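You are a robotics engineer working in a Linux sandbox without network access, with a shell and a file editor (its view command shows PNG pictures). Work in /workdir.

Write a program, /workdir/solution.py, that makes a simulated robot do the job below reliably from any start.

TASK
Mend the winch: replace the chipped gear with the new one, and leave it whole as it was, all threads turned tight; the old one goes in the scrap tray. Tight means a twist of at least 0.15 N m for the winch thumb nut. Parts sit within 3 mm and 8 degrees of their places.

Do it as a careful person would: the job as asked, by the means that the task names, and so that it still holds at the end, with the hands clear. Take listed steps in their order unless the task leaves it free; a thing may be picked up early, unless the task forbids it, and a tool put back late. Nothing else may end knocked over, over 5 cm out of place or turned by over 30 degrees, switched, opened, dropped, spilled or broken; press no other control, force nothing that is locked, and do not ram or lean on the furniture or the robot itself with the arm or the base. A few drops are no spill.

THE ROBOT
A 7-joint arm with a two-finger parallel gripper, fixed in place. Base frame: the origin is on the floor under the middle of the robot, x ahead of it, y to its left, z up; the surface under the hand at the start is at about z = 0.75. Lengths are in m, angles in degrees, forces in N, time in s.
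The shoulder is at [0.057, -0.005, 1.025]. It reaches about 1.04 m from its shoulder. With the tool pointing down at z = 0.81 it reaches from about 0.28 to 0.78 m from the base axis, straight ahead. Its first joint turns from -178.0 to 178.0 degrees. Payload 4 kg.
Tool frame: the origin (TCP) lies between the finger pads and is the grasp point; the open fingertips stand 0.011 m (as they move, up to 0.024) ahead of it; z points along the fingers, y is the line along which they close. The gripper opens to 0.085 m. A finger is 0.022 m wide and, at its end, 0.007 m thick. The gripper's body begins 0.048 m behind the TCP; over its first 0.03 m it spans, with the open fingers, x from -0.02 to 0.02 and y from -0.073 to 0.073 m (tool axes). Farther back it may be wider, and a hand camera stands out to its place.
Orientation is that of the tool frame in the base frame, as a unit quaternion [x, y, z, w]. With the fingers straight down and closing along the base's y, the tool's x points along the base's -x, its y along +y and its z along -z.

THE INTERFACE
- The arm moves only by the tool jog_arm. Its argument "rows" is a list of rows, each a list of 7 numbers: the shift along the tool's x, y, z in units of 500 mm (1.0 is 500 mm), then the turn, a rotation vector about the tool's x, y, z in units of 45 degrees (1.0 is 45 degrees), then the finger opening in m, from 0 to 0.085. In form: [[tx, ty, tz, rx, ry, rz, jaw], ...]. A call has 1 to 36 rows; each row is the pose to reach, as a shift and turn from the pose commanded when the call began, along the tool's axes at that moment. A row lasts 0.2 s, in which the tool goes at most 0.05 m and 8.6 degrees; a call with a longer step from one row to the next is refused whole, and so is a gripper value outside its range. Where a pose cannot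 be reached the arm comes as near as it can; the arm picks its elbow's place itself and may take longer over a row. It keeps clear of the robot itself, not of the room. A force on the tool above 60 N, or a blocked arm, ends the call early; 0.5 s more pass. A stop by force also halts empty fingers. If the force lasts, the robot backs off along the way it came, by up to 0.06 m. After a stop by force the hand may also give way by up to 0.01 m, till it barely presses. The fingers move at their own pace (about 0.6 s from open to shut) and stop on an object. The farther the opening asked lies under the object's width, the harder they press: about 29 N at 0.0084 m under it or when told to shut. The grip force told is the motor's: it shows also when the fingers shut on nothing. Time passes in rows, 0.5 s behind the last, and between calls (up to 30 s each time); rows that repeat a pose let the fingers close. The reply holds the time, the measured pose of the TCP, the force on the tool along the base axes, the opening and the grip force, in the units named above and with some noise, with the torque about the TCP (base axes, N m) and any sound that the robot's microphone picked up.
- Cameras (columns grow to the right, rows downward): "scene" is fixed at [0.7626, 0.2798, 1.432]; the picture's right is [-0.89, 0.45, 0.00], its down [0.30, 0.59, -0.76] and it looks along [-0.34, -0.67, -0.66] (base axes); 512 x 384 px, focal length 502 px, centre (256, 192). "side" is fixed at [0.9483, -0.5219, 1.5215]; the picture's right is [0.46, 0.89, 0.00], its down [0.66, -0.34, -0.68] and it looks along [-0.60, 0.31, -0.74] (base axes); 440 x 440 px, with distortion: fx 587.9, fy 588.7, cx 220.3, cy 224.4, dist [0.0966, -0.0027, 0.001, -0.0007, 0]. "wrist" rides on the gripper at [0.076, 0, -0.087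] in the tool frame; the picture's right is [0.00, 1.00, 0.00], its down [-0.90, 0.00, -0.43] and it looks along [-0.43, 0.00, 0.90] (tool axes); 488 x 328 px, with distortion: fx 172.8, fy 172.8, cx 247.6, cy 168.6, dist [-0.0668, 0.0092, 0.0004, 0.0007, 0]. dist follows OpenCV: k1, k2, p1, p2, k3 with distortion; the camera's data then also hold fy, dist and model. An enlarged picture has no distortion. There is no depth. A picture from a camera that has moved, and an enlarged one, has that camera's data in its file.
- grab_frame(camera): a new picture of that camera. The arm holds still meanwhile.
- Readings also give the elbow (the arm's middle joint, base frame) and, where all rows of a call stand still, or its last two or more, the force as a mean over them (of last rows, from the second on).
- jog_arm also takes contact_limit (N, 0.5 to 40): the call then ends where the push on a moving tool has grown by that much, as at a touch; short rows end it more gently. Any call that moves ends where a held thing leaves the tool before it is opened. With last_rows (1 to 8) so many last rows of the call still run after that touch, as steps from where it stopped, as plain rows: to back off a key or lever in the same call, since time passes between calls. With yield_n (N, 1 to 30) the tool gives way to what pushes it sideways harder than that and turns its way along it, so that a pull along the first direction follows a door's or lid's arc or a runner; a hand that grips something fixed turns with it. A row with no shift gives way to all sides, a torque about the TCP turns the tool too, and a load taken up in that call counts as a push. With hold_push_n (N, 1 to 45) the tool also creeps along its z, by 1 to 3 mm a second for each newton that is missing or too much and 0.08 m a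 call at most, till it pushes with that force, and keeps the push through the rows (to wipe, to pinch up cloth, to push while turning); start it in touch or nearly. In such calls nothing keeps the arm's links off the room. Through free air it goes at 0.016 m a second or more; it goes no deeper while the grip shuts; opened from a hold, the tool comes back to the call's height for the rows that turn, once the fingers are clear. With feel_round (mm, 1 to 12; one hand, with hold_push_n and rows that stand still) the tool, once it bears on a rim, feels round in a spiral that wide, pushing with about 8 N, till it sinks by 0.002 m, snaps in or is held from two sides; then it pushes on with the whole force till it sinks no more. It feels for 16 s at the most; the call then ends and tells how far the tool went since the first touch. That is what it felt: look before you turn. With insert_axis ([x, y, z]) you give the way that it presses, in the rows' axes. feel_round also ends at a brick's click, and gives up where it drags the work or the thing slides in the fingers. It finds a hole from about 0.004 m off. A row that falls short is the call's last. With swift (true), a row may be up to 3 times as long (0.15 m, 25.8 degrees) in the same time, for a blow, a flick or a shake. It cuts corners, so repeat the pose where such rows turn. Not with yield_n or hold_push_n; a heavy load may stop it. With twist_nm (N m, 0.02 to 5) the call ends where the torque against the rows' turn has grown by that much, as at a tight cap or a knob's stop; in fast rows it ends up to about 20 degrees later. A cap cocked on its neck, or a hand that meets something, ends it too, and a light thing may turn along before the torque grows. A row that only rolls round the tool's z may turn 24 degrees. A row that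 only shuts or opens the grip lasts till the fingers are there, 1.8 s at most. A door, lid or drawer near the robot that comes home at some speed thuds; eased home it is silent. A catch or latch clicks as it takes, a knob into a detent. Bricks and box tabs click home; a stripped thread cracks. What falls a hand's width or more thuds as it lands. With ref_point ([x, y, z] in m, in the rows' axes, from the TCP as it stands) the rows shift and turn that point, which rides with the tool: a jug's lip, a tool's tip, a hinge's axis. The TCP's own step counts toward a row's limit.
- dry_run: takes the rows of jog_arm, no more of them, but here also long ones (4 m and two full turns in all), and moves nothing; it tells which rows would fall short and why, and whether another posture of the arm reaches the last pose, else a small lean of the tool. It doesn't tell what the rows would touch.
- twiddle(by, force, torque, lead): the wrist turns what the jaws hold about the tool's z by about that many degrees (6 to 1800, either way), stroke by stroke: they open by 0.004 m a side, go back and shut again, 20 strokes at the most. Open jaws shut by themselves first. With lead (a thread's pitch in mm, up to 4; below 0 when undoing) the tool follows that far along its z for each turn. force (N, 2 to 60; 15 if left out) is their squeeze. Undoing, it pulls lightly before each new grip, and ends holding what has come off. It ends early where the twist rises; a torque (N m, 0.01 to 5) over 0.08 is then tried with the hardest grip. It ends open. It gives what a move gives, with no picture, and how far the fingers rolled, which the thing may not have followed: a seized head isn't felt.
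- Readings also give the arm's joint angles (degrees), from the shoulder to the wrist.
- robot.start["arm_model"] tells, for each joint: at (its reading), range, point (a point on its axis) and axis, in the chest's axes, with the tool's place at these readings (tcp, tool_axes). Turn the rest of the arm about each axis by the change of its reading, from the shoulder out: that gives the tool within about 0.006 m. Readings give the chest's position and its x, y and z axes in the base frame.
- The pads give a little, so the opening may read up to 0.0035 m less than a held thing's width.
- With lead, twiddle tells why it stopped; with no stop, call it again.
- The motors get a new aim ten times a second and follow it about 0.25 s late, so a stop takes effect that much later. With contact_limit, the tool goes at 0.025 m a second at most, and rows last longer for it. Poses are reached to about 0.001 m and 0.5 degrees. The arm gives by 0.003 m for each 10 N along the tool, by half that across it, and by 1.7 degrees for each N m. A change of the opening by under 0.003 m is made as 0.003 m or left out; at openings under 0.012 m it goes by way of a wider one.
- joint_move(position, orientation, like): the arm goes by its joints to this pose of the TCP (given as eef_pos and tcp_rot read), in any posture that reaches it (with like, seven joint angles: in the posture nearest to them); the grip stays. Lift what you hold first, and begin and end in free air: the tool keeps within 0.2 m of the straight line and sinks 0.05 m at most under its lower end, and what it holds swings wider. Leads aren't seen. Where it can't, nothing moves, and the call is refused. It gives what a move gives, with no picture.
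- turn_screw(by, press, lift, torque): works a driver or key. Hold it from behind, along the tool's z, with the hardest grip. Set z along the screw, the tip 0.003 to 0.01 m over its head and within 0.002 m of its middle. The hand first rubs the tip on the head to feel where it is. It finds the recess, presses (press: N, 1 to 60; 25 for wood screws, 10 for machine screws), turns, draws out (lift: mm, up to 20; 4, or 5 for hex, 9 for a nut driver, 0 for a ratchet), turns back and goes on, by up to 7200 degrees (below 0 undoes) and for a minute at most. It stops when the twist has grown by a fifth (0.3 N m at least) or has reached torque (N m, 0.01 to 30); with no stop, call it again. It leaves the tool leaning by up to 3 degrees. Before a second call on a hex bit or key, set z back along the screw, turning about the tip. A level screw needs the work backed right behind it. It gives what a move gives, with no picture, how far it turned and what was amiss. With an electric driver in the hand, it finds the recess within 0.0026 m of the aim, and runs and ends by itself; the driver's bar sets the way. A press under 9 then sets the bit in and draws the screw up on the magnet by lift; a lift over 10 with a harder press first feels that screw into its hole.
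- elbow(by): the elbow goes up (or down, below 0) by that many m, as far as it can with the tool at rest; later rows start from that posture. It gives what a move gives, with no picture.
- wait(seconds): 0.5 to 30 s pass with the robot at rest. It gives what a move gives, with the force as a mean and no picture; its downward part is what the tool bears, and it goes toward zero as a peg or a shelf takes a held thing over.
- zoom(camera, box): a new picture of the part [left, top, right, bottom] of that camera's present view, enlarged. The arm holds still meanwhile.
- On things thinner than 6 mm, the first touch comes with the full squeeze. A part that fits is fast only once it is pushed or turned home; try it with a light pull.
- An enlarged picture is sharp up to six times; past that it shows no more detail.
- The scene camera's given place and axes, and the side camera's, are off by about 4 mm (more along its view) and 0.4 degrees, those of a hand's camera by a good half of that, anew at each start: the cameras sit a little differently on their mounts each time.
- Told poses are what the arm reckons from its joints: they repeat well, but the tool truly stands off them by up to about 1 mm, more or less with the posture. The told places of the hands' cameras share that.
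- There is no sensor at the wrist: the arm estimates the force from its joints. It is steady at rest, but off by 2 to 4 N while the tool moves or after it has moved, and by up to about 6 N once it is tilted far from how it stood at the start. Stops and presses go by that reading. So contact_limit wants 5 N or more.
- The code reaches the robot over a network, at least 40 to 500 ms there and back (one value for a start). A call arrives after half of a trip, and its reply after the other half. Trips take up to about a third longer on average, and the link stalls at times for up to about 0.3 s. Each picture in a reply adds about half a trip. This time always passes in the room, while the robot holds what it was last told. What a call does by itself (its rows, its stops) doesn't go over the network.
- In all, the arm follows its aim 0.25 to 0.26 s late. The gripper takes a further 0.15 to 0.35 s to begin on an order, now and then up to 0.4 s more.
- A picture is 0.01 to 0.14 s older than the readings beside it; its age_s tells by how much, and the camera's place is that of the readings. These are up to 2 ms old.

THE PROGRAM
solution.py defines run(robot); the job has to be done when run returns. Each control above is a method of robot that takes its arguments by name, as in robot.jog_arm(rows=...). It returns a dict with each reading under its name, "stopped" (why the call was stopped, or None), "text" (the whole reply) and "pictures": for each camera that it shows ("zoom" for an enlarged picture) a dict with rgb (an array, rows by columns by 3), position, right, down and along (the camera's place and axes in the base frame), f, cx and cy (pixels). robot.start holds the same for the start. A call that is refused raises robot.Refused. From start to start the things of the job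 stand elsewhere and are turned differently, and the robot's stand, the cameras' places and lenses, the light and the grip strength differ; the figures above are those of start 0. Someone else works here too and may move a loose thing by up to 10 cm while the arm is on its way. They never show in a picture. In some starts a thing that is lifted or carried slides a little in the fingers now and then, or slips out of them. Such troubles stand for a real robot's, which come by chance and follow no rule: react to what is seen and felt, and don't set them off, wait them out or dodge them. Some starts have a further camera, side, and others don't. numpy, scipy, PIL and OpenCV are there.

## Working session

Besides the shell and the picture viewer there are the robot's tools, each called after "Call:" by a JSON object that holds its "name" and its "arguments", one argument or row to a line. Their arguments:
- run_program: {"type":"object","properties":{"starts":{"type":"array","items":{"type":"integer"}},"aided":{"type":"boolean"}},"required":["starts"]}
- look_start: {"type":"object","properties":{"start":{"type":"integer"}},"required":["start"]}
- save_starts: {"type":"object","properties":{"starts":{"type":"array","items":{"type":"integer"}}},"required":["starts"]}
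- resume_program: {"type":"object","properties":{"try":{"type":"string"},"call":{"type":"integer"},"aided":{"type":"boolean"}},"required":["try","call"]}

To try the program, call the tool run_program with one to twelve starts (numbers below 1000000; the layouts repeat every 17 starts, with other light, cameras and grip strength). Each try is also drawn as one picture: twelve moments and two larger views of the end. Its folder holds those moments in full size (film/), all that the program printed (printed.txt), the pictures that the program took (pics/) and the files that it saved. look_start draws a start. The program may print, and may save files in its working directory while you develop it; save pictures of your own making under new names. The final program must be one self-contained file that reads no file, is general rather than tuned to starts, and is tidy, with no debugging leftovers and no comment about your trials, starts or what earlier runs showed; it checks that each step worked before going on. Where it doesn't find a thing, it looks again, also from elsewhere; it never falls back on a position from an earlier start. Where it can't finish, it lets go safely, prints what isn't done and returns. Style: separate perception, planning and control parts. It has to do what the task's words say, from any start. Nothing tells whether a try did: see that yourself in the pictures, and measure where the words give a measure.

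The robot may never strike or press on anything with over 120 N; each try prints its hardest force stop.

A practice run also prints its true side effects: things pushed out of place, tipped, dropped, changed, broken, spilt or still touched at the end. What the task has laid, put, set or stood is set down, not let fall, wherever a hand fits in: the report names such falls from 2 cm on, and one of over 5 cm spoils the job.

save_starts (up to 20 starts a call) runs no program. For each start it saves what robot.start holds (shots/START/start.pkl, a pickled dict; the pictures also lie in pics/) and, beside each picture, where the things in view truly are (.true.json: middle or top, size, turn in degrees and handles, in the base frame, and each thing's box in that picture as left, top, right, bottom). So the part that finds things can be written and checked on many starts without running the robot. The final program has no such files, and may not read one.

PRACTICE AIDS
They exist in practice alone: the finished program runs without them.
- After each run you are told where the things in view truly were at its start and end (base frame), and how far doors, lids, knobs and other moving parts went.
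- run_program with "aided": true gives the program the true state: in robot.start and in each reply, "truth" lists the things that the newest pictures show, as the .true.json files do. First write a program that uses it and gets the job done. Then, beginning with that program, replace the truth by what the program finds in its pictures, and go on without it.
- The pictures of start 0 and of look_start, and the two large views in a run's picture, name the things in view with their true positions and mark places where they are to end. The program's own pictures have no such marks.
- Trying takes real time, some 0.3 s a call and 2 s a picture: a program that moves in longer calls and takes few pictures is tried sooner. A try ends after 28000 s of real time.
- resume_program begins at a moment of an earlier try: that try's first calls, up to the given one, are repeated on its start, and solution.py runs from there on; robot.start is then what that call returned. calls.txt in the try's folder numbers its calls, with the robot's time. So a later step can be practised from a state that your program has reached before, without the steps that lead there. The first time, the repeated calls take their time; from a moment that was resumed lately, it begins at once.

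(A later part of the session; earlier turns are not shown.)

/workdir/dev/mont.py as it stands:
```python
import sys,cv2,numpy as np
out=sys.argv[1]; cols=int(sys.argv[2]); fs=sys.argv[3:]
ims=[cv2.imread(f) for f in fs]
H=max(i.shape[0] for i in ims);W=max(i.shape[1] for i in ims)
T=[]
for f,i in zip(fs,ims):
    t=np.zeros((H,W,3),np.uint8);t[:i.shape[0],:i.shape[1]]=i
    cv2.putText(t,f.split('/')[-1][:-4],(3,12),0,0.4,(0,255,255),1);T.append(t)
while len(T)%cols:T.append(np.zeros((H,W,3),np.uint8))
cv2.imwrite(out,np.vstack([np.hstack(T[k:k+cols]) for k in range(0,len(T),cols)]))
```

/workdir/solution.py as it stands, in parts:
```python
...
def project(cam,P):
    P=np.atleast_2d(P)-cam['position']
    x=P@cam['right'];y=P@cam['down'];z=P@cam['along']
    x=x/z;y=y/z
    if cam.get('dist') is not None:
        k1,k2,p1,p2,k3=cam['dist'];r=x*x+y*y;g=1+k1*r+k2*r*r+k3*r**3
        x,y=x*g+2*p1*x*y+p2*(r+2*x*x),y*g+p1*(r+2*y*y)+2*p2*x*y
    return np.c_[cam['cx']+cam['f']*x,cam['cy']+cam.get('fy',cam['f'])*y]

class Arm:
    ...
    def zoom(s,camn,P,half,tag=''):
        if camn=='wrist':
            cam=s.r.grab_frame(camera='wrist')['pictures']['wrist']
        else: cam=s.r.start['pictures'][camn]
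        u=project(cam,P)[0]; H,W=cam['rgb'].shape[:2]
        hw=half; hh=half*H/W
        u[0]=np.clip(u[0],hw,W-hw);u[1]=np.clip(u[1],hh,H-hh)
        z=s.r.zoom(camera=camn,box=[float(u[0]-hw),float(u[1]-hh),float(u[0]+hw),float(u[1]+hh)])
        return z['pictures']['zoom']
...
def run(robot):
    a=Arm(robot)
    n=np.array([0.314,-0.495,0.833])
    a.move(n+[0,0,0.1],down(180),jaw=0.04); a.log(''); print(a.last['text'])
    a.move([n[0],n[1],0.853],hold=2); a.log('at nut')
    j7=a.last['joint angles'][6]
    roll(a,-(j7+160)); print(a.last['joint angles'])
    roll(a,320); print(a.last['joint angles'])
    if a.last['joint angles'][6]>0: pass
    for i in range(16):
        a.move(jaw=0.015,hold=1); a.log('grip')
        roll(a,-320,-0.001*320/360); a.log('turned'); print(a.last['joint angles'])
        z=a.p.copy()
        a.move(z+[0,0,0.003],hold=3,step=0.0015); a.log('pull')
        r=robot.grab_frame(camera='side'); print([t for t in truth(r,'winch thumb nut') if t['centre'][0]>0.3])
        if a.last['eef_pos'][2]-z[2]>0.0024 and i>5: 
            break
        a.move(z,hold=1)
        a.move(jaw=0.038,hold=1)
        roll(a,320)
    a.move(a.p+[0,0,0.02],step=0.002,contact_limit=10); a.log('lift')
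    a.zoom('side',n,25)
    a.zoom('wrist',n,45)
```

```bash
cd /workdir; grep -v "chest\|elbow\|joint" runs/004_start4/printed.txt | sed 's/stop None//; s/.name.: .winch thumb nut., //; s/.size.: \[[^]]*\]//' | cut -c1-150 | head -64; python3 dev/mont.py v/m.png 4 $(ls runs/004_start4/pics/*zoom*.png)
```

```text
 t 1.6 p [0.3143, -0.4956, 0.933] q [0.001, 1.0, -0.001, 0.0] F [0.8, -2.4, 0.4] T [0.41, -0.15, -0.02] o 0.0396 g 0.0 
time: 1.6
eef_pos: [0.3143, -0.4956, 0.933]
tcp_rot: [0.001, 1.0, -0.001, 0.0]
force: [0.8, -2.4, 0.4]
torque: [0.41, -0.15, -0.02]
opening: 0.0396
grasp_force: 0.0
at nut t 2.9 p [0.3142, -0.4944, 0.853] q [0.001, 1.0, -0.001, 0.001] F [0.8, -1.4, -1.4] T [0.17, 0.19, 0.26] o 0.0396 g 0.2 
[-80.2, 48.3, -33.1, 77.7, 27.7, 62.0, -93.6]
[-28.6, 82.9, 107.2, 80.2, -85.5, 108.1, -175.5]
grip t 9.7 p [0.3141, -0.4934, 0.8527] q [0.8, 0.6, -0.001, -0.003] F [-1.8, -1.0, 0.6] T [0.42, 0.16, 0.08] o 0.0253 g 32.5 
turned t 14.9 p [0.3151, -0.494, 0.8536] q [0.956, 0.293, -0.001, 0.002] F [-1.3, -2.4, 0.7] T [0.27, -0.08, 0.08] o 0.0253 g 32.5 
[-89.7, 56.5, -56.7, 77.5, 47.8, 70.8, 64.0]
pull t 16.7 p [0.3151, -0.494, 0.8537] q [0.956, 0.293, 0.0, 0.001] F [-0.3, -2.9, -4.1] T [0.34, -0.06, 0.08] o 0.0253 g 32.2 
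[{'centre': [0.314, -0.495, 0.834], , 'yaw': 139.0, 'tilt': 0, 'foot_top_z': [0.827, 0.841]}]
grip t 25.8 p [0.3142, -0.4931, 0.8535] q [0.8, 0.6, -0.002, -0.002] F [-1.4, 1.2, 1.0] T [0.08, 0.22, 0.11] o 0.0255 g 31.7 
turned t 31.0 p [0.3152, -0.4941, 0.8545] q [0.956, 0.293, -0.001, 0.001] F [0.4, -2.9, -0.7] T [0.46, 0.1, 0.12] o 0.0255 g 32.0 
[-91.5, 59.6, -63.3, 77.2, 53.2, 74.6, 60.9]
pull t 32.8 p [0.3152, -0.4941, 0.8546] q [0.956, 0.292, 0.0, -0.001] F [1.1, -4.1, -9.1] T [0.45, 0.08, 0.11] o 0.0255 g 31.5 
[{'centre': [0.314, -0.495, 0.835], , 'yaw': 101.0, 'tilt': 0, 'foot_top_z': [0.828, 0.842]}]
grip t 41.7 p [0.3142, -0.493, 0.8539] q [0.799, 0.602, 0.0, 0.001] F [-2.0, 0.9, -0.9] T [0.16, -0.03, 0.1] o 0.026 g 34.1 
turned t 46.8 p [0.3149, -0.4941, 0.8551] q [0.957, 0.291, 0.0, 0.002] F [0.7, -2.7, -1.5] T [0.44, 0.22, 0.11] o 0.026 g 33.7 
[-91.1, 58.5, -61.4, 77.3, 51.4, 73.3, 61.6]
pull t 48.5 p [0.3149, -0.4941, 0.8551] q [0.957, 0.29, 0.002, 0.001] F [1.7, -3.7, -9.9] T [0.45, 0.12, 0.12] o 0.026 g 34.0 
[{'centre': [0.314, -0.495, 0.836], , 'yaw': 59.0, 'tilt': 0, 'foot_top_z': [0.829, 0.843]}]
grip t 57.7 p [0.3143, -0.4931, 0.8554] q [0.799, 0.601, 0.0, -0.001] F [-1.3, -0.9, -1.6] T [0.28, 0.26, 0.1] o 0.0253 g 32.7 
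turned t 62.8 p [0.3152, -0.4937, 0.8562] q [0.957, 0.291, 0.001, 0.002] F [1.5, -2.1, -0.8] T [0.26, 0.14, -0.06] o 0.0253 g 32.6 
[-91.2, 58.4, -61.5, 77.4, 51.4, 73.3, 61.6]
pull t 64.6 p [0.3152, -0.4937, 0.8563] q [0.957, 0.29, 0.002, 0.002] F [0.9, -2.3, -8.3] T [0.28, 0.09, -0.06] o 0.0253 g 31.9 
[{'centre': [0.314, -0.495, 0.836], , 'yaw': 19.0, 'tilt': 0, 'foot_top_z': [0.829, 0.844]}]
grip t 73.7 p [0.3142, -0.4931, 0.8561] q [0.799, 0.601, -0.002, -0.001] F [-0.6, -0.8, -0.3] T [0.44, 0.16, 0.12] o 0.026 g 32.2 
turned t 78.9 p [0.315, -0.4941, 0.8576] q [0.957, 0.292, 0.0, 0.002] F [-1.3, -1.4, -1.2] T [0.21, -0.27, 0.01] o 0.026 g 31.6 
[-91.0, 58.3, -61.3, 77.1, 51.3, 73.6, 61.8]
pull t 80.6 p [0.315, -0.4942, 0.8576] q [0.957, 0.292, -0.001, 0.0] F [-0.2, -2.0, -9.8] T [0.21, -0.32, -0.01] o 0.026 g 32.1 
[{'centre': [0.314, -0.495, 0.837], , 'yaw': -20.0, 'tilt': 0, 'foot_top_z': [0.83, 0.844]}]
grip t 90.0 p [0.3143, -0.4936, 0.8571] q [0.799, 0.602, -0.003, -0.002] F [-1.6, 0.8, -0.1] T [0.09, 0.24, 0.02] o 0.026 g 33.6 
turned t 95.1 p [0.3145, -0.4942, 0.8582] q [0.956, 0.292, 0.0, 0.002] F [0.0, -4.0, -1.8] T [0.27, -0.11, -0.1] o 0.026 g 33.8 
[-90.5, 57.3, -59.4, 77.2, 49.6, 72.6, 62.9]
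pull t 96.9 p [0.3145, -0.4942, 0.8582] q [0.956, 0.293, 0.0, 0.002] F [0.8, -5.9, -6.9] T [0.22, -0.17, -0.05] o 0.0255 g 33.9 
[{'centre': [0.314, -0.495, 0.838], , 'yaw': -62.0, 'tilt': 0, 'foot_top_z': [0.831, 0.845]}]
grip t 105.7 p [0.3143, -0.4934, 0.8577] q [0.8, 0.6, -0.002, 0.0] F [-2.6, -0.1, -0.5] T [0.17, -0.11, 0.0] o 0.0253 g 32.9 
turned t 110.8 p [0.315, -0.4938, 0.859] q [0.956, 0.292, 0.001, -0.001] F [0.0, -2.3, -0.6] T [0.25, -0.01, 0.16] o 0.0253 g 32.5 
[-90.3, 57.2, -58.9, 76.7, 48.7, 72.7, 63.5]
pull t 112.6 p [0.315, -0.4939, 0.8615] q [0.956, 0.292, 0.001, 0.0] F [0.4, -1.9, -2.4] T [0.3, 0.09, 0.07] o 0.0253 g 32.5 
[{'centre': [0.314, -0.495, 0.842], , 'yaw': -101.0, 'tilt': 0, 'foot_top_z': [0.835, 0.849]}]
grip t 122.2 p [0.3147, -0.4938, 0.8583] q [0.797, 0.604, -0.004, -0.001] F [-2.9, -2.9, -2.9] T [0.49, 0.18, 0.02] o 0.026 g 32.0 
turned t 127.3 p [0.3146, -0.4943, 0.8597] q [0.956, 0.292, 0.0, -0.002] F [0.2, -2.5, -1.3] T [0.28, 0.12, 0.09] o 0.026 g 32.4 
[-92.2, 60.8, -66.4, 76.5, 55.1, 77.1, 60.0]
pull t 129.1 p [0.3151, -0.494, 0.8621] q [0.957, 0.292, -0.001, -0.002] F [0.6, -2.5, -1.6] T [0.35, 0.06, 0.14] o 0.026 g 32.3 
[{'centre': [0.314, -0.495, 0.842], , 'yaw': -145.0, 'tilt': 0, 'foot_top_z': [0.835, 0.85]}]
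grip t 138.7 p [0.3145, -0.4934, 0.8596] q [0.799, 0.601, 0.0, 0.0] F [-1.5, -1.7, -2.9] T [0.41, -0.08, -0.03] o 0.0255 g 32.9 
turned t 143.7 p [0.3148, -0.4942, 0.8617] q [0.956, 0.294, -0.002, 0.001] F [-1.6, -2.8, 0.0] T [0.53, -0.49, 0.06] o 0.0255 g 32.2 
[-91.6, 59.5, -64.4, 76.6, 53.5, 75.9, 60.9]
pull t 145.5 p [0.3153, -0.4937, 0.8631] q [0.956, 0.293, -0.001, -0.001] F [-0.4, -2.9, -0.5] T [0.41, 0.07, 0.03] o 0.0255 g 31.9 
[{'centre': [0.314, -0.495, 0.842], , 'yaw': 173.0, 'tilt': 1, 'foot_top_z': [0.835, 0.849]}]
grip t 154.7 p [0.3145, -0.4934, 0.8607] q [0.799, 0.601, -0.002, 0.0] F [-2.6, -1.3, 0.4] T [0.41, -0.18, 0.18] o 0.0255 g 31.4 
turned t 159.9 p [0.3151, -0.4938, 0.8616] q [0.956, 0.293, -0.002, 0.001] F [0.2, -3.4, -1.8] T [0.48, 0.06, 0.13] o 0.0255 g 31.0 
[-90.9, 58.3, -61.9, 76.7, 51.3, 74.5, 62.0]
pull t 161.6 p [0.315, -0.4936, 0.8645] q [0.956, 0.292, -0.002, 0.001] F [-0.8, -2.4, -1.9] T [0.48, -0.22, 0.11] o 0.0255 g 31.0 
[{'centre': [0.314, -0.495, 0.842], , 'yaw': 131.0, 'tilt': 0, 'foot_top_z': [0.835, 0.849]}]
lift t 164.5 p [0.315, -0.4938, 0.8848] q [0.956, 0.292, -0.002, 0.001] F [0.5, -2.6, 0.0] T [0.6, 0.05, 0.03] o 0.0255 g 31.4 
```

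View /workdir/v/m.png

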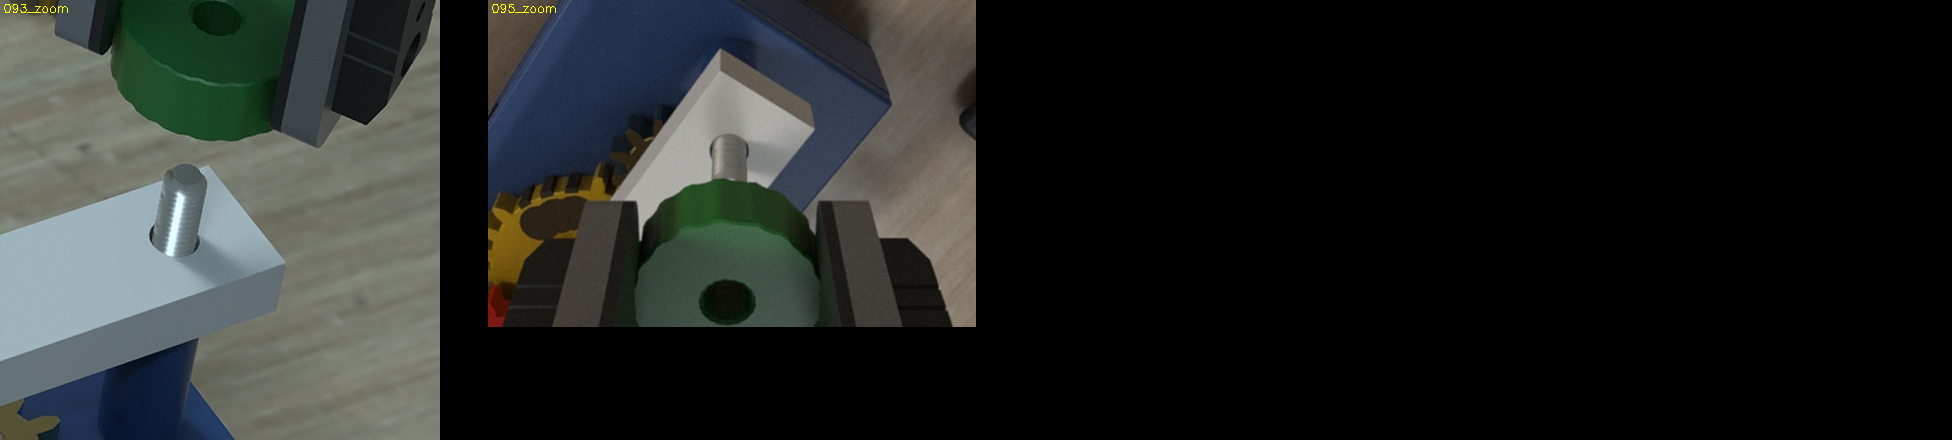

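```bash
cd /workdir; cat > dev/lib1.py <<'EOF'
import numpy as np, cv2, pickle
from scipy.spatial.transform import Rotation as Rot

def down(yaw):
    c,s=np.cos(np.radians(yaw)),np.sin(np.radians(yaw))
    return Rot.from_matrix(np.array([[c,s,0],[s,-c,0],[0,0,-1.]]))
def project(cam,P):
    P=np.atleast_2d(P)-cam['position']
    x=P@cam['right'];y=P@cam['down'];z=P@cam['along']
    x=x/z;y=y/z
    if cam.get('dist') is not None:
        k1,k2,p1,p2,k3=cam['dist'];r=x*x+y*y;g=1+k1*r+k2*r*r+k3*r**3
        x,y=x*g+2*p1*x*y+p2*(r+2*x*x),y*g+p1*(r+2*y*y)+2*p2*x*y
    return np.c_[cam['cx']+cam['f']*x,cam['cy']+cam.get('fy',cam['f'])*y]
def az(p): return np.degrees(np.arctan2(p[1],p[0]))
class Arm:
    def __init__(s,robot,jaw=None):
        s.r=robot; s.last=robot.start; s.jaw=s.last['opening'] if jaw is None else jaw
        s.jaw=min(s.jaw,0.085)
        s.h=az(s.last['eef_pos'])+s.last['joint angles'][6]
        s.sync(); s.shots=[]; s.wrist=None; s.cams={}
    def sync(s):
        s.p=np.array(s.last['eef_pos'],float); s.R=Rot.from_quat(s.last['tcp_rot'])
        x=s.R.apply([1,0,0]); s.h+=(az(x)-s.h+180)%360-180
    def log(s,tag):
        l=s.last; R=Rot.from_quat(l['tcp_rot'])
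        print(tag,'t',l['time'],'p',l['eef_pos'],'h %.1f'%az(R.apply([1,0,0])),'F',l['force'],'Tz',l['torque'][2],'o',l['opening'],'g',l['grasp_force'],l['stopped'] or '', l.get('sound') or '')
    def path(s,pts,**kw):
        """pts: list of (p,h,jaw)"""
        while pts:
            ch,pts=pts[:36],pts[36:]
            rows=[]; prev=np.zeros(3)
            for p,h,j in ch:
                d=s.R.inv().apply(p-s.p)
                rv=np.degrees((s.R.inv()*down(h)).as_rotvec())
                want=-(h-s.h)
                if abs(want)>90:
                    rv=np.array([0,0,want])
                rows.append([float(v) for v in (*(d/0.5),*(rv/45),j)])
            s.last=s.r.jog_arm(rows=rows,**kw)
            s.jaw=ch[-1][2]
            if s.last['stopped']: s.sync(); return s.last
            s.p=np.array(ch[-1][0]); s.h=ch[-1][1]; s.R=s.R*Rot.from_rotvec(np.radians(np.array(rows[-1][3:6])*45))
        return s.last
    def move(s,p=None,h=None,jaw=None,step=0.04,turn=8,hold=0,**kw):
        p=s.p if p is None else np.array(p,float); h=s.h if h is None else h
        j=s.jaw if jaw is None else jaw
        n=max(1,int(np.ceil(max(np.linalg.norm(p-s.p)/step,abs(h-s.h)/turn))))
        pts=[(s.p+(p-s.p)*k/n,s.h+(h-s.h)*k/n,j) for k in range(1,n+1)]
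        return s.path(pts+[pts[-1]]*hold,**kw)
    def z(s,z,**kw): return s.move([s.p[0],s.p[1],z],**kw)
    def settle(s,p,n=3):
        p=np.array(p,float)
        for i in range(n):
            e=p-np.array(s.last['eef_pos'])
            if np.linalg.norm(e)<0.00025: break
            s.move(s.p+e,hold=1)
        s.log('settled %d'%i)
    def zoom(s,camn,P,half,tag=''):
        if camn=='wrist':
            if s.wrist is None:
                r=s.r.grab_frame(camera='wrist'); c=r['pictures']['wrist']; R=Rot.from_quat(r['tcp_rot']).inv()
                s.wrist=dict(c); s.wrist['position']=R.apply(c['position']-np.array(r['eef_pos']))
                for k in ('right','down','along'): s.wrist[k]=R.apply(c[k])
            cam=dict(s.wrist); R=Rot.from_quat(s.last['tcp_rot'])
            cam['position']=R.apply(cam['position'])+s.last['eef_pos']
            for k in ('right','down','along'): cam[k]=R.apply(cam[k])
        else:
            if camn not in s.cams: s.cams[camn]=s.r.grab_frame(camera=camn)['pictures'][camn]
            cam=s.cams[camn]
        u=project(cam,P)[0]; H,W=cam['rgb'].shape[:2]
        hw=half; hh=half*H/W
        u[0]=np.clip(u[0],hw,W-hw);u[1]=np.clip(u[1],hh,H-hh)
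        z=s.r.zoom(camera=camn,box=[float(u[0]-hw),float(u[1]-hh),float(u[0]+hw),float(u[1]+hh)])
        s.shots.append((tag,camn,z)); pickle.dump(s.shots,open('shots.pkl','wb'))
        return z['pictures']['zoom']
    def show(s,*names):
        r=s.r.grab_frame(camera='side')
        for t in r['truth']:
            if t['name'] in names and 'centre' in t: print('   truth',t['name'],t['centre'],t['yaw'],t['tilt'])
def truth(rep,name):
    return [t for t in rep['truth'] if t['name']==name and 'centre' in t]
def unscrew(a,n):
    A=az(n); h0,h1=A-150,A+150
    a.move([n[0],n[1],0.89],jaw=0.04); a.move(h=h0,turn=22)
    a.z(0.853,hold=1); a.settle([n[0],n[1],0.853])
    for i in range(12):
        a.move(jaw=0.015)
        a.move(h=h1,turn=22); a.z(a.p[2]+0.00083); a.log('turned'); print(a.last['joint angles'])
        if i>=6:
            z=a.p[2]; z0=a.last['eef_pos'][2]
            a.z(z+0.003,hold=2,step=0.0015); a.log('pull')
            if a.last['eef_pos'][2]-z0>0.0017: break
            a.z(z)
        a.move(jaw=0.038)
        a.move(h=h0,turn=22)
    a.z(0.885,step=0.005)
def put(a,xy,z,h=None,jaw=0.045):
    a.move([xy[0],xy[1],a.p[2]],h); a.z(z+0.008); a.z(z-0.004,step=0.002,contact_limit=5); a.log('put')
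    a.move(jaw=jaw); a.z(0.89)
EOF
cat dev/lib1.py > solution.py; cat >> solution.py <<'EOF'
def run(robot):
    a=Arm(robot)
    c=np.array([0.242,-0.495,0.821])
    a.move([0.314,-0.495,0.95],-60)
    unscrew(a,[0.314,-0.495]); put(a,[0.29,-0.385],0.771,-60)
    unscrew(a,[0.170,-0.495]); put(a,[0.06,-0.52],0.771,-60)
    a.show('winch thumb nut')
    a.move([c[0],c[1],0.89],0,jaw=0.04); a.zoom('wrist',c,70,'bar')
    a.z(0.841,hold=1); a.settle([c[0],c[1],0.841]); a.move(jaw=0.0); a.log('bar grip')
    a.zoom('wrist',c,70,'bar held')
    a.z(0.865,step=0.002,contact_limit=10); a.log('bar lift'); a.show('bridge bar')
    a.z(0.89); a.zoom('side',c,70,'bar lifted')
    put(a,[0.16,-0.61],0.775,jaw=0.04); a.show('bridge bar')
    a.move([c[0],c[1],0.89],-90); a.zoom('side',c,60,'open'); a.zoom('wrist',c-[0,0,0.02],70,'open')
    a.zoom('scene',c-[0,0,0.02],42,'open')
    a.move([c[0],c[1]+0.076,0.87],-90); a.zoom('wrist',c-[0,0,0.02],70,'open')
    a.zoom('wrist',c-[0.024,0,0.02],41,'open')
    a.move([c[0],c[1]-0.05,0.87],-90,jaw=0.085); a.zoom('wrist',c-[0.024,0,0.02],41,'open')
EOF
```

```text
(no output)
```

Call:
{"name": "run_program", "arguments": {
  "starts": [4],
  "aided": true
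}}

```text
start 4: the program crashed; ended at 245 s after 110 calls; force stops 0; side effects: none; picture: runs/005_start4/film.png
truly, at the start (base frame, m): new gear middle [0.384, -0.369, 0.764], turned 148.0 degrees; drum gear middle [0.218, -0.495, 0.8], turned 180.0 degrees; bridge bar middle [0.242, -0.495, 0.821], turned 180.0 degrees; winch thumb nut middle [0.314, -0.495, 0.833], turned 180.0 degrees; winch thumb nut middle [0.17, -0.495, 0.833], turned 180.0 degrees; chipped gear middle [0.254, -0.495, 0.8], turned 180.0 degrees; scrap tray top [0.162, -0.382, 0.754], turned 171.0 degrees; scrap tray middle [0.162, -0.382, 0.762], turned 171.0 degrees; dynamo crank middle [0.336, -0.607, 0.818], turned to 0.0 degrees (shut 0.0, open 360.0); hand dynamo middle [0.37, -0.61, 0.773], turned 175.0 degrees; propeller middle [0.221, -0.739, 0.81], turned -172.0 degrees; fan switch middle [0.127, -0.763, 0.776], turned to -14.0 degrees (shut -14.0, open 14.0)
truly, at the end (base frame, m): new gear middle [0.384, -0.369, 0.764], turned 148.0 degrees; drum gear middle [0.218, -0.495, 0.8], turned 180.0 degrees; bridge bar middle [0.242, -0.495, 0.821], turned 180.0 degrees; winch thumb nut middle [0.29, -0.385, 0.757], turned -102.0 degrees; winch thumb nut middle [0.06, -0.52, 0.757], turned -75.0 degrees; chipped gear middle [0.254, -0.495, 0.8], turned 180.0 degrees; scrap tray top [0.162, -0.382, 0.754], turned 171.0 degrees; dynamo crank middle [0.336, -0.607, 0.818], turned to 0.0 degrees (shut 0.0, open 360.0); scrap tray middle [0.162, -0.382, 0.762], turned 171.0 degrees; hand dynamo middle [0.37, -0.61, 0.773], turned 175.0 degrees; propeller middle [0.221, -0.739, 0.81], turned -172.0 degrees; fan switch middle [0.127, -0.763, 0.776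], turned to -14.0 degrees (shut -14.0, open 14.0); fan second spring middle [0.162, -0.776, 0.768], slid to 0.0084 (shut 0.0, open 0.009); battery fan model middle [0.185, -0.785, 0.786], turned -172.0 degrees; double-a battery middle [0.18, -0.798, 0.768], turned -82.0 degrees; double-a battery middle [0.166, -0.804, 0.768], turned 98.0 degrees
truly, parts that move: dynamo crank turns from 0 (shut) to 360 (open) degrees: 0 at the start, 0 to 0 on the way, 0 at the end; fan switch turns from -14 (shut) to 14 (open) degrees: -14 at the start, -14 to -14 on the way, -14 at the end; lamp head turns from 0 (shut) to 60 (open) degrees: -0 at the start, -0 to -0 on the way, -0 at the end; fan second spring slides from 0 (shut) to 9 (open) mm: 8.4 at the start, 8.4 to 8.4 on the way, 8.4 at the end
ow's line, as far along as the tool got 
settled 2 t 132.5 p [0.1697, -0.4948, 0.8527] h 139.1 F [-0.2, -2.6, 0.9] Tz 0.0 o 0.0405 g 0.1  
turned t 139.2 p [0.1697, -0.495, 0.8538] h 78.6 F [0.1, -2.5, -0.4] Tz 0.07 o 0.0253 g 30.5  
[-111.4, 57.8, -67.9, 88.5, 55.7, 72.4, 113.4]
turned t 151.8 p [0.1696, -0.495, 0.8547] h 78.8 F [-0.5, 0.5, 2.4] Tz -0.03 o 0.0253 g 30.4  
[-110.1, 55.1, -63.3, 88.3, 51.7, 69.7, 116.3]
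turned t 164.7 p [0.1696, -0.4953, 0.8553] h 78.9 F [-2.7, -5.7, 0.7] Tz 0.05 o 0.0253 g 30.0  
[-112.5, 60.5, -72.7, 88.6, 59.6, 75.7, 111.2]
turned t 177.6 p [0.1697, -0.4954, 0.8566] h 79.1 F [-2.7, 0.1, 0.6] Tz 0.06 o 0.0253 g 30.2  
[-112.7, 60.7, -73.1, 88.4, 59.5, 76.1, 111.7]
turned t 190.1 p [0.1696, -0.4948, 0.8568] h 78.9 F [-0.3, -0.1, -1.0] Tz 0.0 o 0.0253 g 30.4  
[-111.3, 56.9, -67.0, 88.5, 54.6, 71.8, 114.4]
turned t 202.8 p [0.1695, -0.4955, 0.8581] h 79.1 F [-1.5, -3.7, 1.0] Tz -0.06 o 0.0253 g 30.2  
[-112.7, 60.5, -73.1, 88.4, 59.4, 76.2, 111.7]
turned t 215.6 p [0.1698, -0.4952, 0.8584] h 79.1 F [-1.1, -1.4, -1.3] Tz -0.02 o 0.0253 g 30.3  
[-111.4, 56.7, -67.2, 88.5, 54.7, 71.9, 114.6]
pull t 217.2 p [0.1698, -0.4953, 0.8584] h 79.2 F [-0.3, -3.3, -6.6] Tz 0.0 o 0.0253 g 30.1  
turned t 230.7 p [0.1699, -0.4952, 0.8595] h 78.8 F [3.4, -2.4, -0.9] Tz 0.03 o 0.0253 g 30.7  
[-111.0, 55.9, -65.7, 88.2, 52.9, 71.1, 115.6]
pull t 232.3 p [0.17, -0.4948, 0.8622] h 78.8 F [3.9, -3.1, -1.1] Tz -0.1 o 0.0253 g 30.1  
put t 240.6 p [0.0597, -0.5199, 0.7764] h -59.7 F [0.9, -2.2, -0.8] Tz 0.02 o 0.0253 g 30.7 stopped in row 4: the force on the tool changed by as much as was asked; the commanded pose now lies on the row's line, as far along as the tool got 
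   truth winch thumb nut [0.29, -0.385, 0.757] -102.0 0
   truth winch thumb nut [0.06, -0.52, 0.757] -75.0 0
Traceback (most recent call last):
  File "solution.py", line 108, in run
    a.move([c[0],c[1],0.89],0,jaw=0.04); a.zoom('wrist',c,70,'bar')
                                         ~~~~~~^^^^^^^^^^^^^^^^^^^^
  File "solution.py", line 62, in zoom
    r=s.r.grab_frame(camera='wrist'); c=r['pictures']['wrist']; R=Rot.from_quat(r['tcp_rot']).inv()
                                                                                ~^^^^^^^^^^^
KeyError: 'tcp_rot'
```

```bash
cd /workdir; cat runs/005_start4/printed.txt | cut -c1-170 | head -50; ls runs/005_start4; python3 dev/mont.py v/m.png 3 $(ls runs/005_start4/pics/*zoom*.png)
```

```text
settled 2 t 12.0 p [0.3137, -0.4947, 0.8529] h 152.5 F [0.1, -2.5, 0.0] Tz 0.11 o 0.0405 g 0.0  
turned t 18.8 p [0.3139, -0.4952, 0.8539] h 92.5 F [-0.6, -2.6, 0.6] Tz -0.04 o 0.026 g 31.8  
[-89.9, 57.1, -57.6, 76.9, 48.3, 71.8, 122.3]
turned t 31.5 p [0.3136, -0.4955, 0.8548] h 92.4 F [1.7, -1.6, -1.0] Tz 0.2 o 0.026 g 33.7  
[-93.2, 63.6, -70.8, 76.8, 59.5, 79.5, 116.3]
turned t 44.3 p [0.3138, -0.4953, 0.8558] h 92.4 F [-1.7, -1.5, 0.2] Tz 0.24 o 0.026 g 33.4  
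[-90.0, 56.9, -57.8, 77.2, 48.7, 71.8, 121.9]
turned t 57.2 p [0.3135, -0.4959, 0.856] h 92.8 F [0.9, -4.1, -3.2] Tz 0.12 o 0.0255 g 33.4  
[-91.5, 59.3, -62.9, 77.0, 52.8, 74.5, 120.0]
turned t 70.2 p [0.3138, -0.4952, 0.8573] h 92.5 F [0.8, -1.9, -0.2] Tz 0.2 o 0.0255 g 33.5  
[-90.6, 57.6, -59.6, 76.9, 49.8, 72.9, 121.5]
turned t 83.1 p [0.3137, -0.4957, 0.8583] h 92.6 F [1.2, -0.7, 2.7] Tz -0.01 o 0.0255 g 33.9  
[-92.7, 61.8, -68.0, 76.7, 56.8, 77.7, 117.9]
turned t 96.0 p [0.3137, -0.4955, 0.8592] h 92.4 F [-0.9, -3.8, -0.1] Tz 0.0 o 0.0255 g 33.4  
[-89.5, 55.9, -56.3, 76.9, 46.9, 71.3, 123.1]
pull t 97.6 p [0.3137, -0.4955, 0.8593] h 92.4 F [0.0, -5.1, -5.3] Tz -0.02 o 0.0255 g 33.4  
turned t 111.3 p [0.3139, -0.495, 0.8589] h 92.3 F [-0.1, -2.4, -1.0] Tz 0.11 o 0.0253 g 30.5  
[-90.2, 56.8, -58.3, 76.9, 48.4, 72.2, 122.0]
pull t 112.9 p [0.3139, -0.495, 0.8625] h 92.3 F [-0.4, -1.2, -1.0] Tz -0.04 o 0.0253 g 29.9  
put t 121.5 p [0.2902, -0.385, 0.7769] h -59.8 F [0.1, -1.3, -0.8] Tz 0.14 o 0.0253 g 30.6 stopped in row 4: the force on the tool changed by as much as was asked; the co
settled 2 t 132.5 p [0.1697, -0.4948, 0.8527] h 139.1 F [-0.2, -2.6, 0.9] Tz 0.0 o 0.0405 g 0.1  
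turned t 139.2 p [0.1697, -0.495, 0.8538] h 78.6 F [0.1, -2.5, -0.4] Tz 0.07 o 0.0253 g 30.5  
[-111.4, 57.8, -67.9, 88.5, 55.7, 72.4, 113.4]
turned t 151.8 p [0.1696, -0.495, 0.8547] h 78.8 F [-0.5, 0.5, 2.4] Tz -0.03 o 0.0253 g 30.4  
[-110.1, 55.1, -63.3, 88.3, 51.7, 69.7, 116.3]
turned t 164.7 p [0.1696, -0.4953, 0.8553] h 78.9 F [-2.7, -5.7, 0.7] Tz 0.05 o 0.0253 g 30.0  
[-112.5, 60.5, -72.7, 88.6, 59.6, 75.7, 111.2]
turned t 177.6 p [0.1697, -0.4954, 0.8566] h 79.1 F [-2.7, 0.1, 0.6] Tz 0.06 o 0.0253 g 30.2  
[-112.7, 60.7, -73.1, 88.4, 59.5, 76.1, 111.7]
turned t 190.1 p [0.1696, -0.4948, 0.8568] h 78.9 F [-0.3, -0.1, -1.0] Tz 0.0 o 0.0253 g 30.4  
[-111.3, 56.9, -67.0, 88.5, 54.6, 71.8, 114.4]
turned t 202.8 p [0.1695, -0.4955, 0.8581] h 79.1 F [-1.5, -3.7, 1.0] Tz -0.06 o 0.0253 g 30.2  
[-112.7, 60.5, -73.1, 88.4, 59.4, 76.2, 111.7]
turned t 215.6 p [0.1698, -0.4952, 0.8584] h 79.1 F [-1.1, -1.4, -1.3] Tz -0.02 o 0.0253 g 30.3  
[-111.4, 56.7, -67.2, 88.5, 54.7, 71.9, 114.6]
pull t 217.2 p [0.1698, -0.4953, 0.8584] h 79.2 F [-0.3, -3.3, -6.6] Tz 0.0 o 0.0253 g 30.1  
turned t 230.7 p [0.1699, -0.4952, 0.8595] h 78.8 F [3.4, -2.4, -0.9] Tz 0.03 o 0.0253 g 30.7  
[-111.0, 55.9, -65.7, 88.2, 52.9, 71.1, 115.6]
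pull t 232.3 p [0.17, -0.4948, 0.8622] h 78.8 F [3.9, -3.1, -1.1] Tz -0.1 o 0.0253 g 30.1  
put t 240.6 p [0.0597, -0.5199, 0.7764] h -59.7 F [0.9, -2.2, -0.8] Tz 0.02 o 0.0253 g 30.7 stopped in row 4: the force on the tool changed by as much as was asked; the c
   truth winch thumb nut [0.29, -0.385, 0.757] -102.0 0
   truth winch thumb nut [0.06, -0.52, 0.757] -75.0 0
Traceback (most recent call last):
  File "solution.py", line 108, in run
    a.move([c[0],c[1],0.89],0,jaw=0.04); a.zoom('wrist',c,70,'bar')
                                         ~~~~~~^^^^^^^^^^^^^^^^^^^^
calls.txt
film
film.png
pics
printed.txt
solution.pyls: cannot access 'runs/005_start4/pics/*zoom*.png': No such file or directory
Traceback (most recent call last):
  File "/workdir/dev/mont.py", line 4, in <module>
    H=max(i.shape[0] for i in ims);W=max(i.shape[1] for i in ims)
ValueError: max() iterable argument is empty
```

```bash
cd /workdir; tail -4 runs/005_start4/calls.txt; python3 - <<'EOF'
s=open('dev/lib1.py').read()
s=s.replace("r=s.r.grab_frame(camera='wrist'); c=r['pictures']['wrist'];","c=s.r.grab_frame(camera='wrist')['pictures']['wrist']; r=s.last;")
s=s.replace("l['stopped'] or ''","(l['stopped'] or '')[:60]")
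open('dev/lib1.py','w').write(s)
EOF
cat dev/lib1.py > solution.py; cat >> solution.py <<'EOF'
def run(robot):
    a=Arm(robot)
    c=np.array([0.242,-0.495,0.821])
    a.move([c[0],c[1],0.89],0,jaw=0.04); a.zoom('wrist',c,70,'bar')
    a.z(0.841,hold=1); a.settle([c[0],c[1],0.841]); a.move(jaw=0.0); a.log('bar grip')
    a.zoom('wrist',c,70,'bar held')
    a.z(0.865,step=0.002,contact_limit=10); a.log('bar lift'); a.show('bridge bar')
    a.z(0.89); a.zoom('side',c,70,'bar lifted')
    put(a,[0.16,-0.61],0.775,jaw=0.04); a.show('bridge bar')
    a.move([c[0],c[1],0.89],-90); a.zoom('side',c,60,'open'); a.zoom('wrist',c-[0,0,0.02],70,'open')
    a.zoom('scene',c-[0,0,0.02],42,'open')
    a.move([c[0],c[1]+0.076,0.87],-90); a.zoom('wrist',c-[0,0,0.02],70,'open')
    a.zoom('wrist',c-[0.024,0,0.02],41,'open')
    a.move([c[0],c[1]-0.05,0.87],-90,jaw=0.085); a.zoom('wrist',c-[0.024,0,0.02],41,'open')
EOF
```

```text
107 243.1 s jog_arm
108 243.1 s grab_frame
109 245.3 s jog_arm
110 245.4 s grab_frame
```

Call:
{"name": "resume_program", "arguments": {
  "try": "005_start4",
  "call": 107,
  "aided": true
}}

```text
start 4: the program ran to its end; ended at 269 s after 30 calls; force stops 0; side effects: none; picture: runs/006_start4/film.png
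truly, at the start (base frame, m): new gear middle [0.384, -0.369, 0.764], turned 148.0 degrees; drum gear middle [0.218, -0.495, 0.8], turned 180.0 degrees; bridge bar middle [0.242, -0.495, 0.821], turned 180.0 degrees; winch thumb nut middle [0.314, -0.495, 0.833], turned 180.0 degrees; winch thumb nut middle [0.17, -0.495, 0.833], turned 180.0 degrees; chipped gear middle [0.254, -0.495, 0.8], turned 180.0 degrees; scrap tray top [0.162, -0.382, 0.754], turned 171.0 degrees; scrap tray middle [0.162, -0.382, 0.762], turned 171.0 degrees; dynamo crank middle [0.336, -0.607, 0.818], turned to 0.0 degrees (shut 0.0, open 360.0); hand dynamo middle [0.37, -0.61, 0.773], turned 175.0 degrees; propeller middle [0.221, -0.739, 0.81], turned -172.0 degrees; fan switch middle [0.127, -0.763, 0.776], turned to -14.0 degrees (shut -14.0, open 14.0)
truly, at the end (base frame, m): new gear middle [0.384, -0.369, 0.764], turned 148.0 degrees; drum gear middle [0.218, -0.495, 0.8], turned 180.0 degrees; bridge bar middle [0.159, -0.61, 0.755], turned 180.0 degrees; winch thumb nut middle [0.29, -0.385, 0.757], turned -102.0 degrees; winch thumb nut middle [0.06, -0.52, 0.757], turned -75.0 degrees; chipped gear middle [0.254, -0.495, 0.8], turned 180.0 degrees; scrap tray top [0.162, -0.382, 0.754], turned 171.0 degrees; dynamo crank middle [0.336, -0.607, 0.818], turned to 0.0 degrees (shut 0.0, open 360.0); hand dynamo middle [0.37, -0.61, 0.773], turned 175.0 degrees; propeller middle [0.221, -0.739, 0.81], turned -172.0 degrees; scrap tray middle [0.162, -0.382, 0.762], turned 171.0 degrees; fan switch middle [0.127, -0.763, 0.776], turned to -14.0 degrees (shut -14.0, open 14.0); battery fan model middle [0.185, -0.785, 0.786], turned -172.0 degrees; round motor middle [-0.067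, -0.696, 0.756], turned 180.0 degrees; large motor clip middle [-0.066, -0.73, 0.755], turned 180.0 degrees; plywood board middle [0.62, -0.4, 0.754], turned 166.0 degrees
truly, parts that move: dynamo crank turns from 0 (shut) to 360 (open) degrees: 0 at the start, 0 to 0 on the way, 0 at the end; fan switch turns from -14 (shut) to 14 (open) degrees: -14 at the start, -14 to -14 on the way, -14 at the end; lamp head turns from 0 (shut) to 60 (open) degrees: -0 at the start, -0 to -0 on the way, -0 at the end
settled 2 t 249.5 p [0.2423, -0.4949, 0.8405] h -0.1 F [0.4, -1.1, -0.5] Tz -0.12 o 0.0405 g 0.0  
bar grip t 250.7 p [0.2423, -0.4948, 0.8405] h -0.1 F [0.4, -1.1, -0.5] Tz -0.12 o 0.02 g 33.7  
bar lift t 253.7 p [0.2429, -0.495, 0.8643] h -0.1 F [0.3, 0.1, -1.6] Tz -0.03 o 0.02 g 33.5  
   truth bridge bar [0.242, -0.495, 0.845] 180.0 1
put t 259.8 p [0.1598, -0.6103, 0.7743] h -0.1 F [1.7, -3.0, -0.7] Tz 0.19 o 0.02 g 33.7 stopped in row 7: the force on the tool changed by as much a 
   truth bridge bar [0.159, -0.61, 0.755] 180.0 0
```

```bash
cd /workdir; ls runs; d=$(ls -d runs/* | tail -1); python3 dev/mont.py v/m.png 3 $(ls $d/pics/*zoom*.png)
```

```text
002_start4
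003_start4
004_start4
005_start4
006_start4
```

View /workdir/v/m.png

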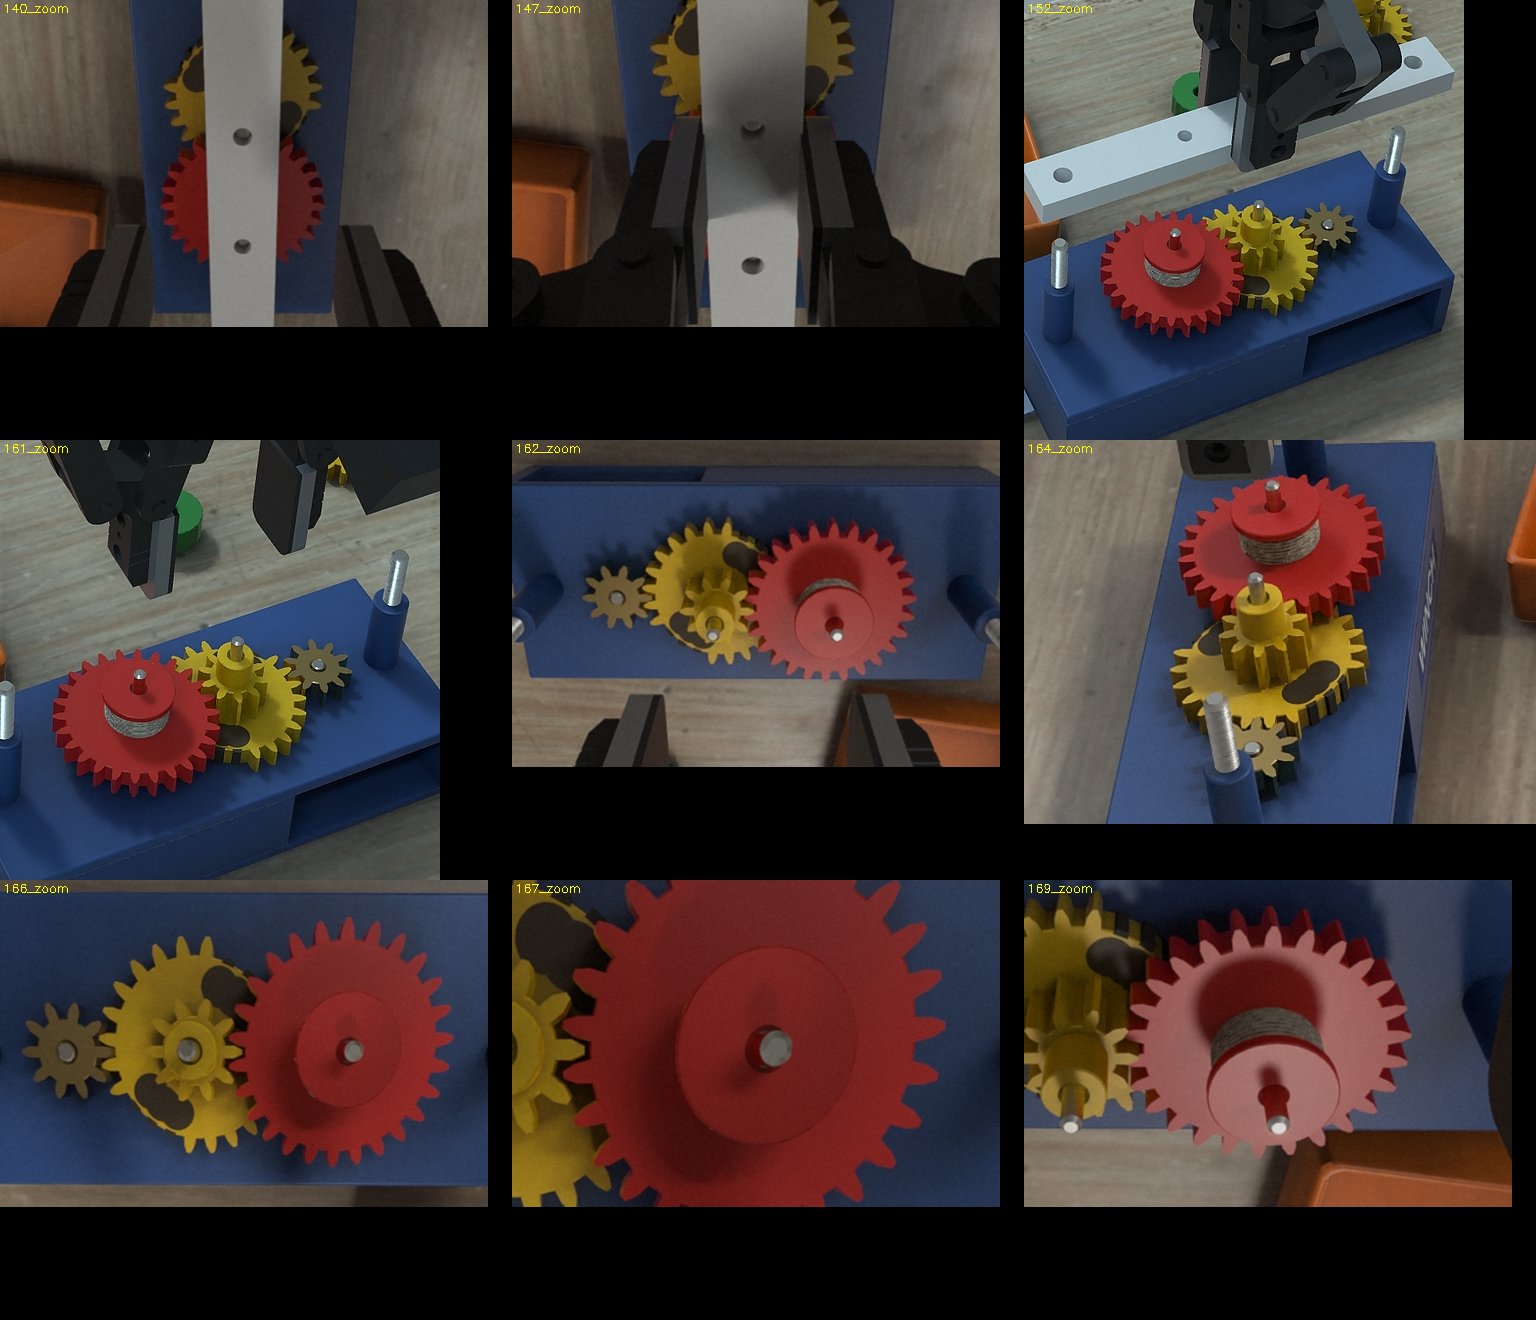

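```bash
cd /workdir; tail -3 runs/006_start4/calls.txt; cat dev/lib1.py > solution.py; cat >> solution.py <<'EOF'
def run(robot):
    a=Arm(robot)
    c=np.array([0.242,-0.495,0.821]); D=np.array([0.218,-0.495,0.80]); Y=np.array([0.254,-0.495,0.8])
    a.z(0.89)
    a.move([D[0],D[1],0.89],0,jaw=0.04)
    a.z(0.831,hold=1,step=0.01,contact_limit=8); a.settle([D[0],D[1],0.831]); a.move(jaw=0.0); a.log('drum grip')
    a.zoom('wrist',D,45,'drum held')
    a.z(0.875,step=0.003,contact_limit=10); a.log('drum lift'); a.show('drum gear','chipped gear')
    a.z(0.90); a.zoom('side',D+[0,0,0.07],37,'drum lifted'); a.zoom('wrist',D+[0,0,0.07],55,'drum held')
    # tilt it toward the side camera to see the underside
    p0,R0=a.p.copy(),a.R
    a.z(0.95)
    rows=[[0,0,0,k*7/45,0,0,0] for k in range(1,9)]
    sgn=1 if a.R.apply([0,1,0])[1]>0 else -1
    rows=[[0,0,0,sgn*k*7/45,0,0,0] for k in range(1,9)]
    r=robot.jog_arm(rows=rows); print(r['tcp_rot'],Rot.from_quat(r['tcp_rot']).apply([0,0,1]))
    P=np.array(r['eef_pos'])+Rot.from_quat(r['tcp_rot']).apply([0,0,0.03])
    a.zoom('side',P,40,'under'); a.zoom('scene',P,43,'under')
    r=robot.jog_arm(rows=[[0,0,0,-sgn*k*7/45,0,0,0] for k in range(1,9)])
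    put(a,[0.26,-0.59],0.795,jaw=0.04); a.show('drum gear')
    a.zoom('side',[0.26,-0.59,0.76],37,'drum table')
    a.move([Y[0],Y[1],0.89],0,jaw=0.03)
    a.z(0.8315,hold=1,step=0.01,contact_limit=8); a.settle([Y[0],Y[1],0.8315]); a.move(jaw=0.0); a.log('yellow grip')
    a.zoom('wrist',Y,45,'yellow held')
    a.z(0.875,step=0.003,contact_limit=10); a.log('lift'); a.show('chipped gear')
    a.z(0.89); a.zoom('wrist',Y+[0,0,0.06],55,'yellow held')
    put(a,[0.162,-0.382],0.7995,jaw=0.03); a.show('chipped gear')
    a.move([c[0],c[1],0.89],-90,jaw=0.085); a.zoom('side',c-[0,0,0.02],60,'open'); a.zoom('wrist',c-[0,0,0.02],90,'open')
    a.move([c[0],c[1]+0.076,0.87],-90); a.zoom('wrist',c-[0,0,0.02],110,'open')
EOF
```

```text
135 267.0 s zoom
136 268.4 s jog_arm
137 268.5 s zoom
```

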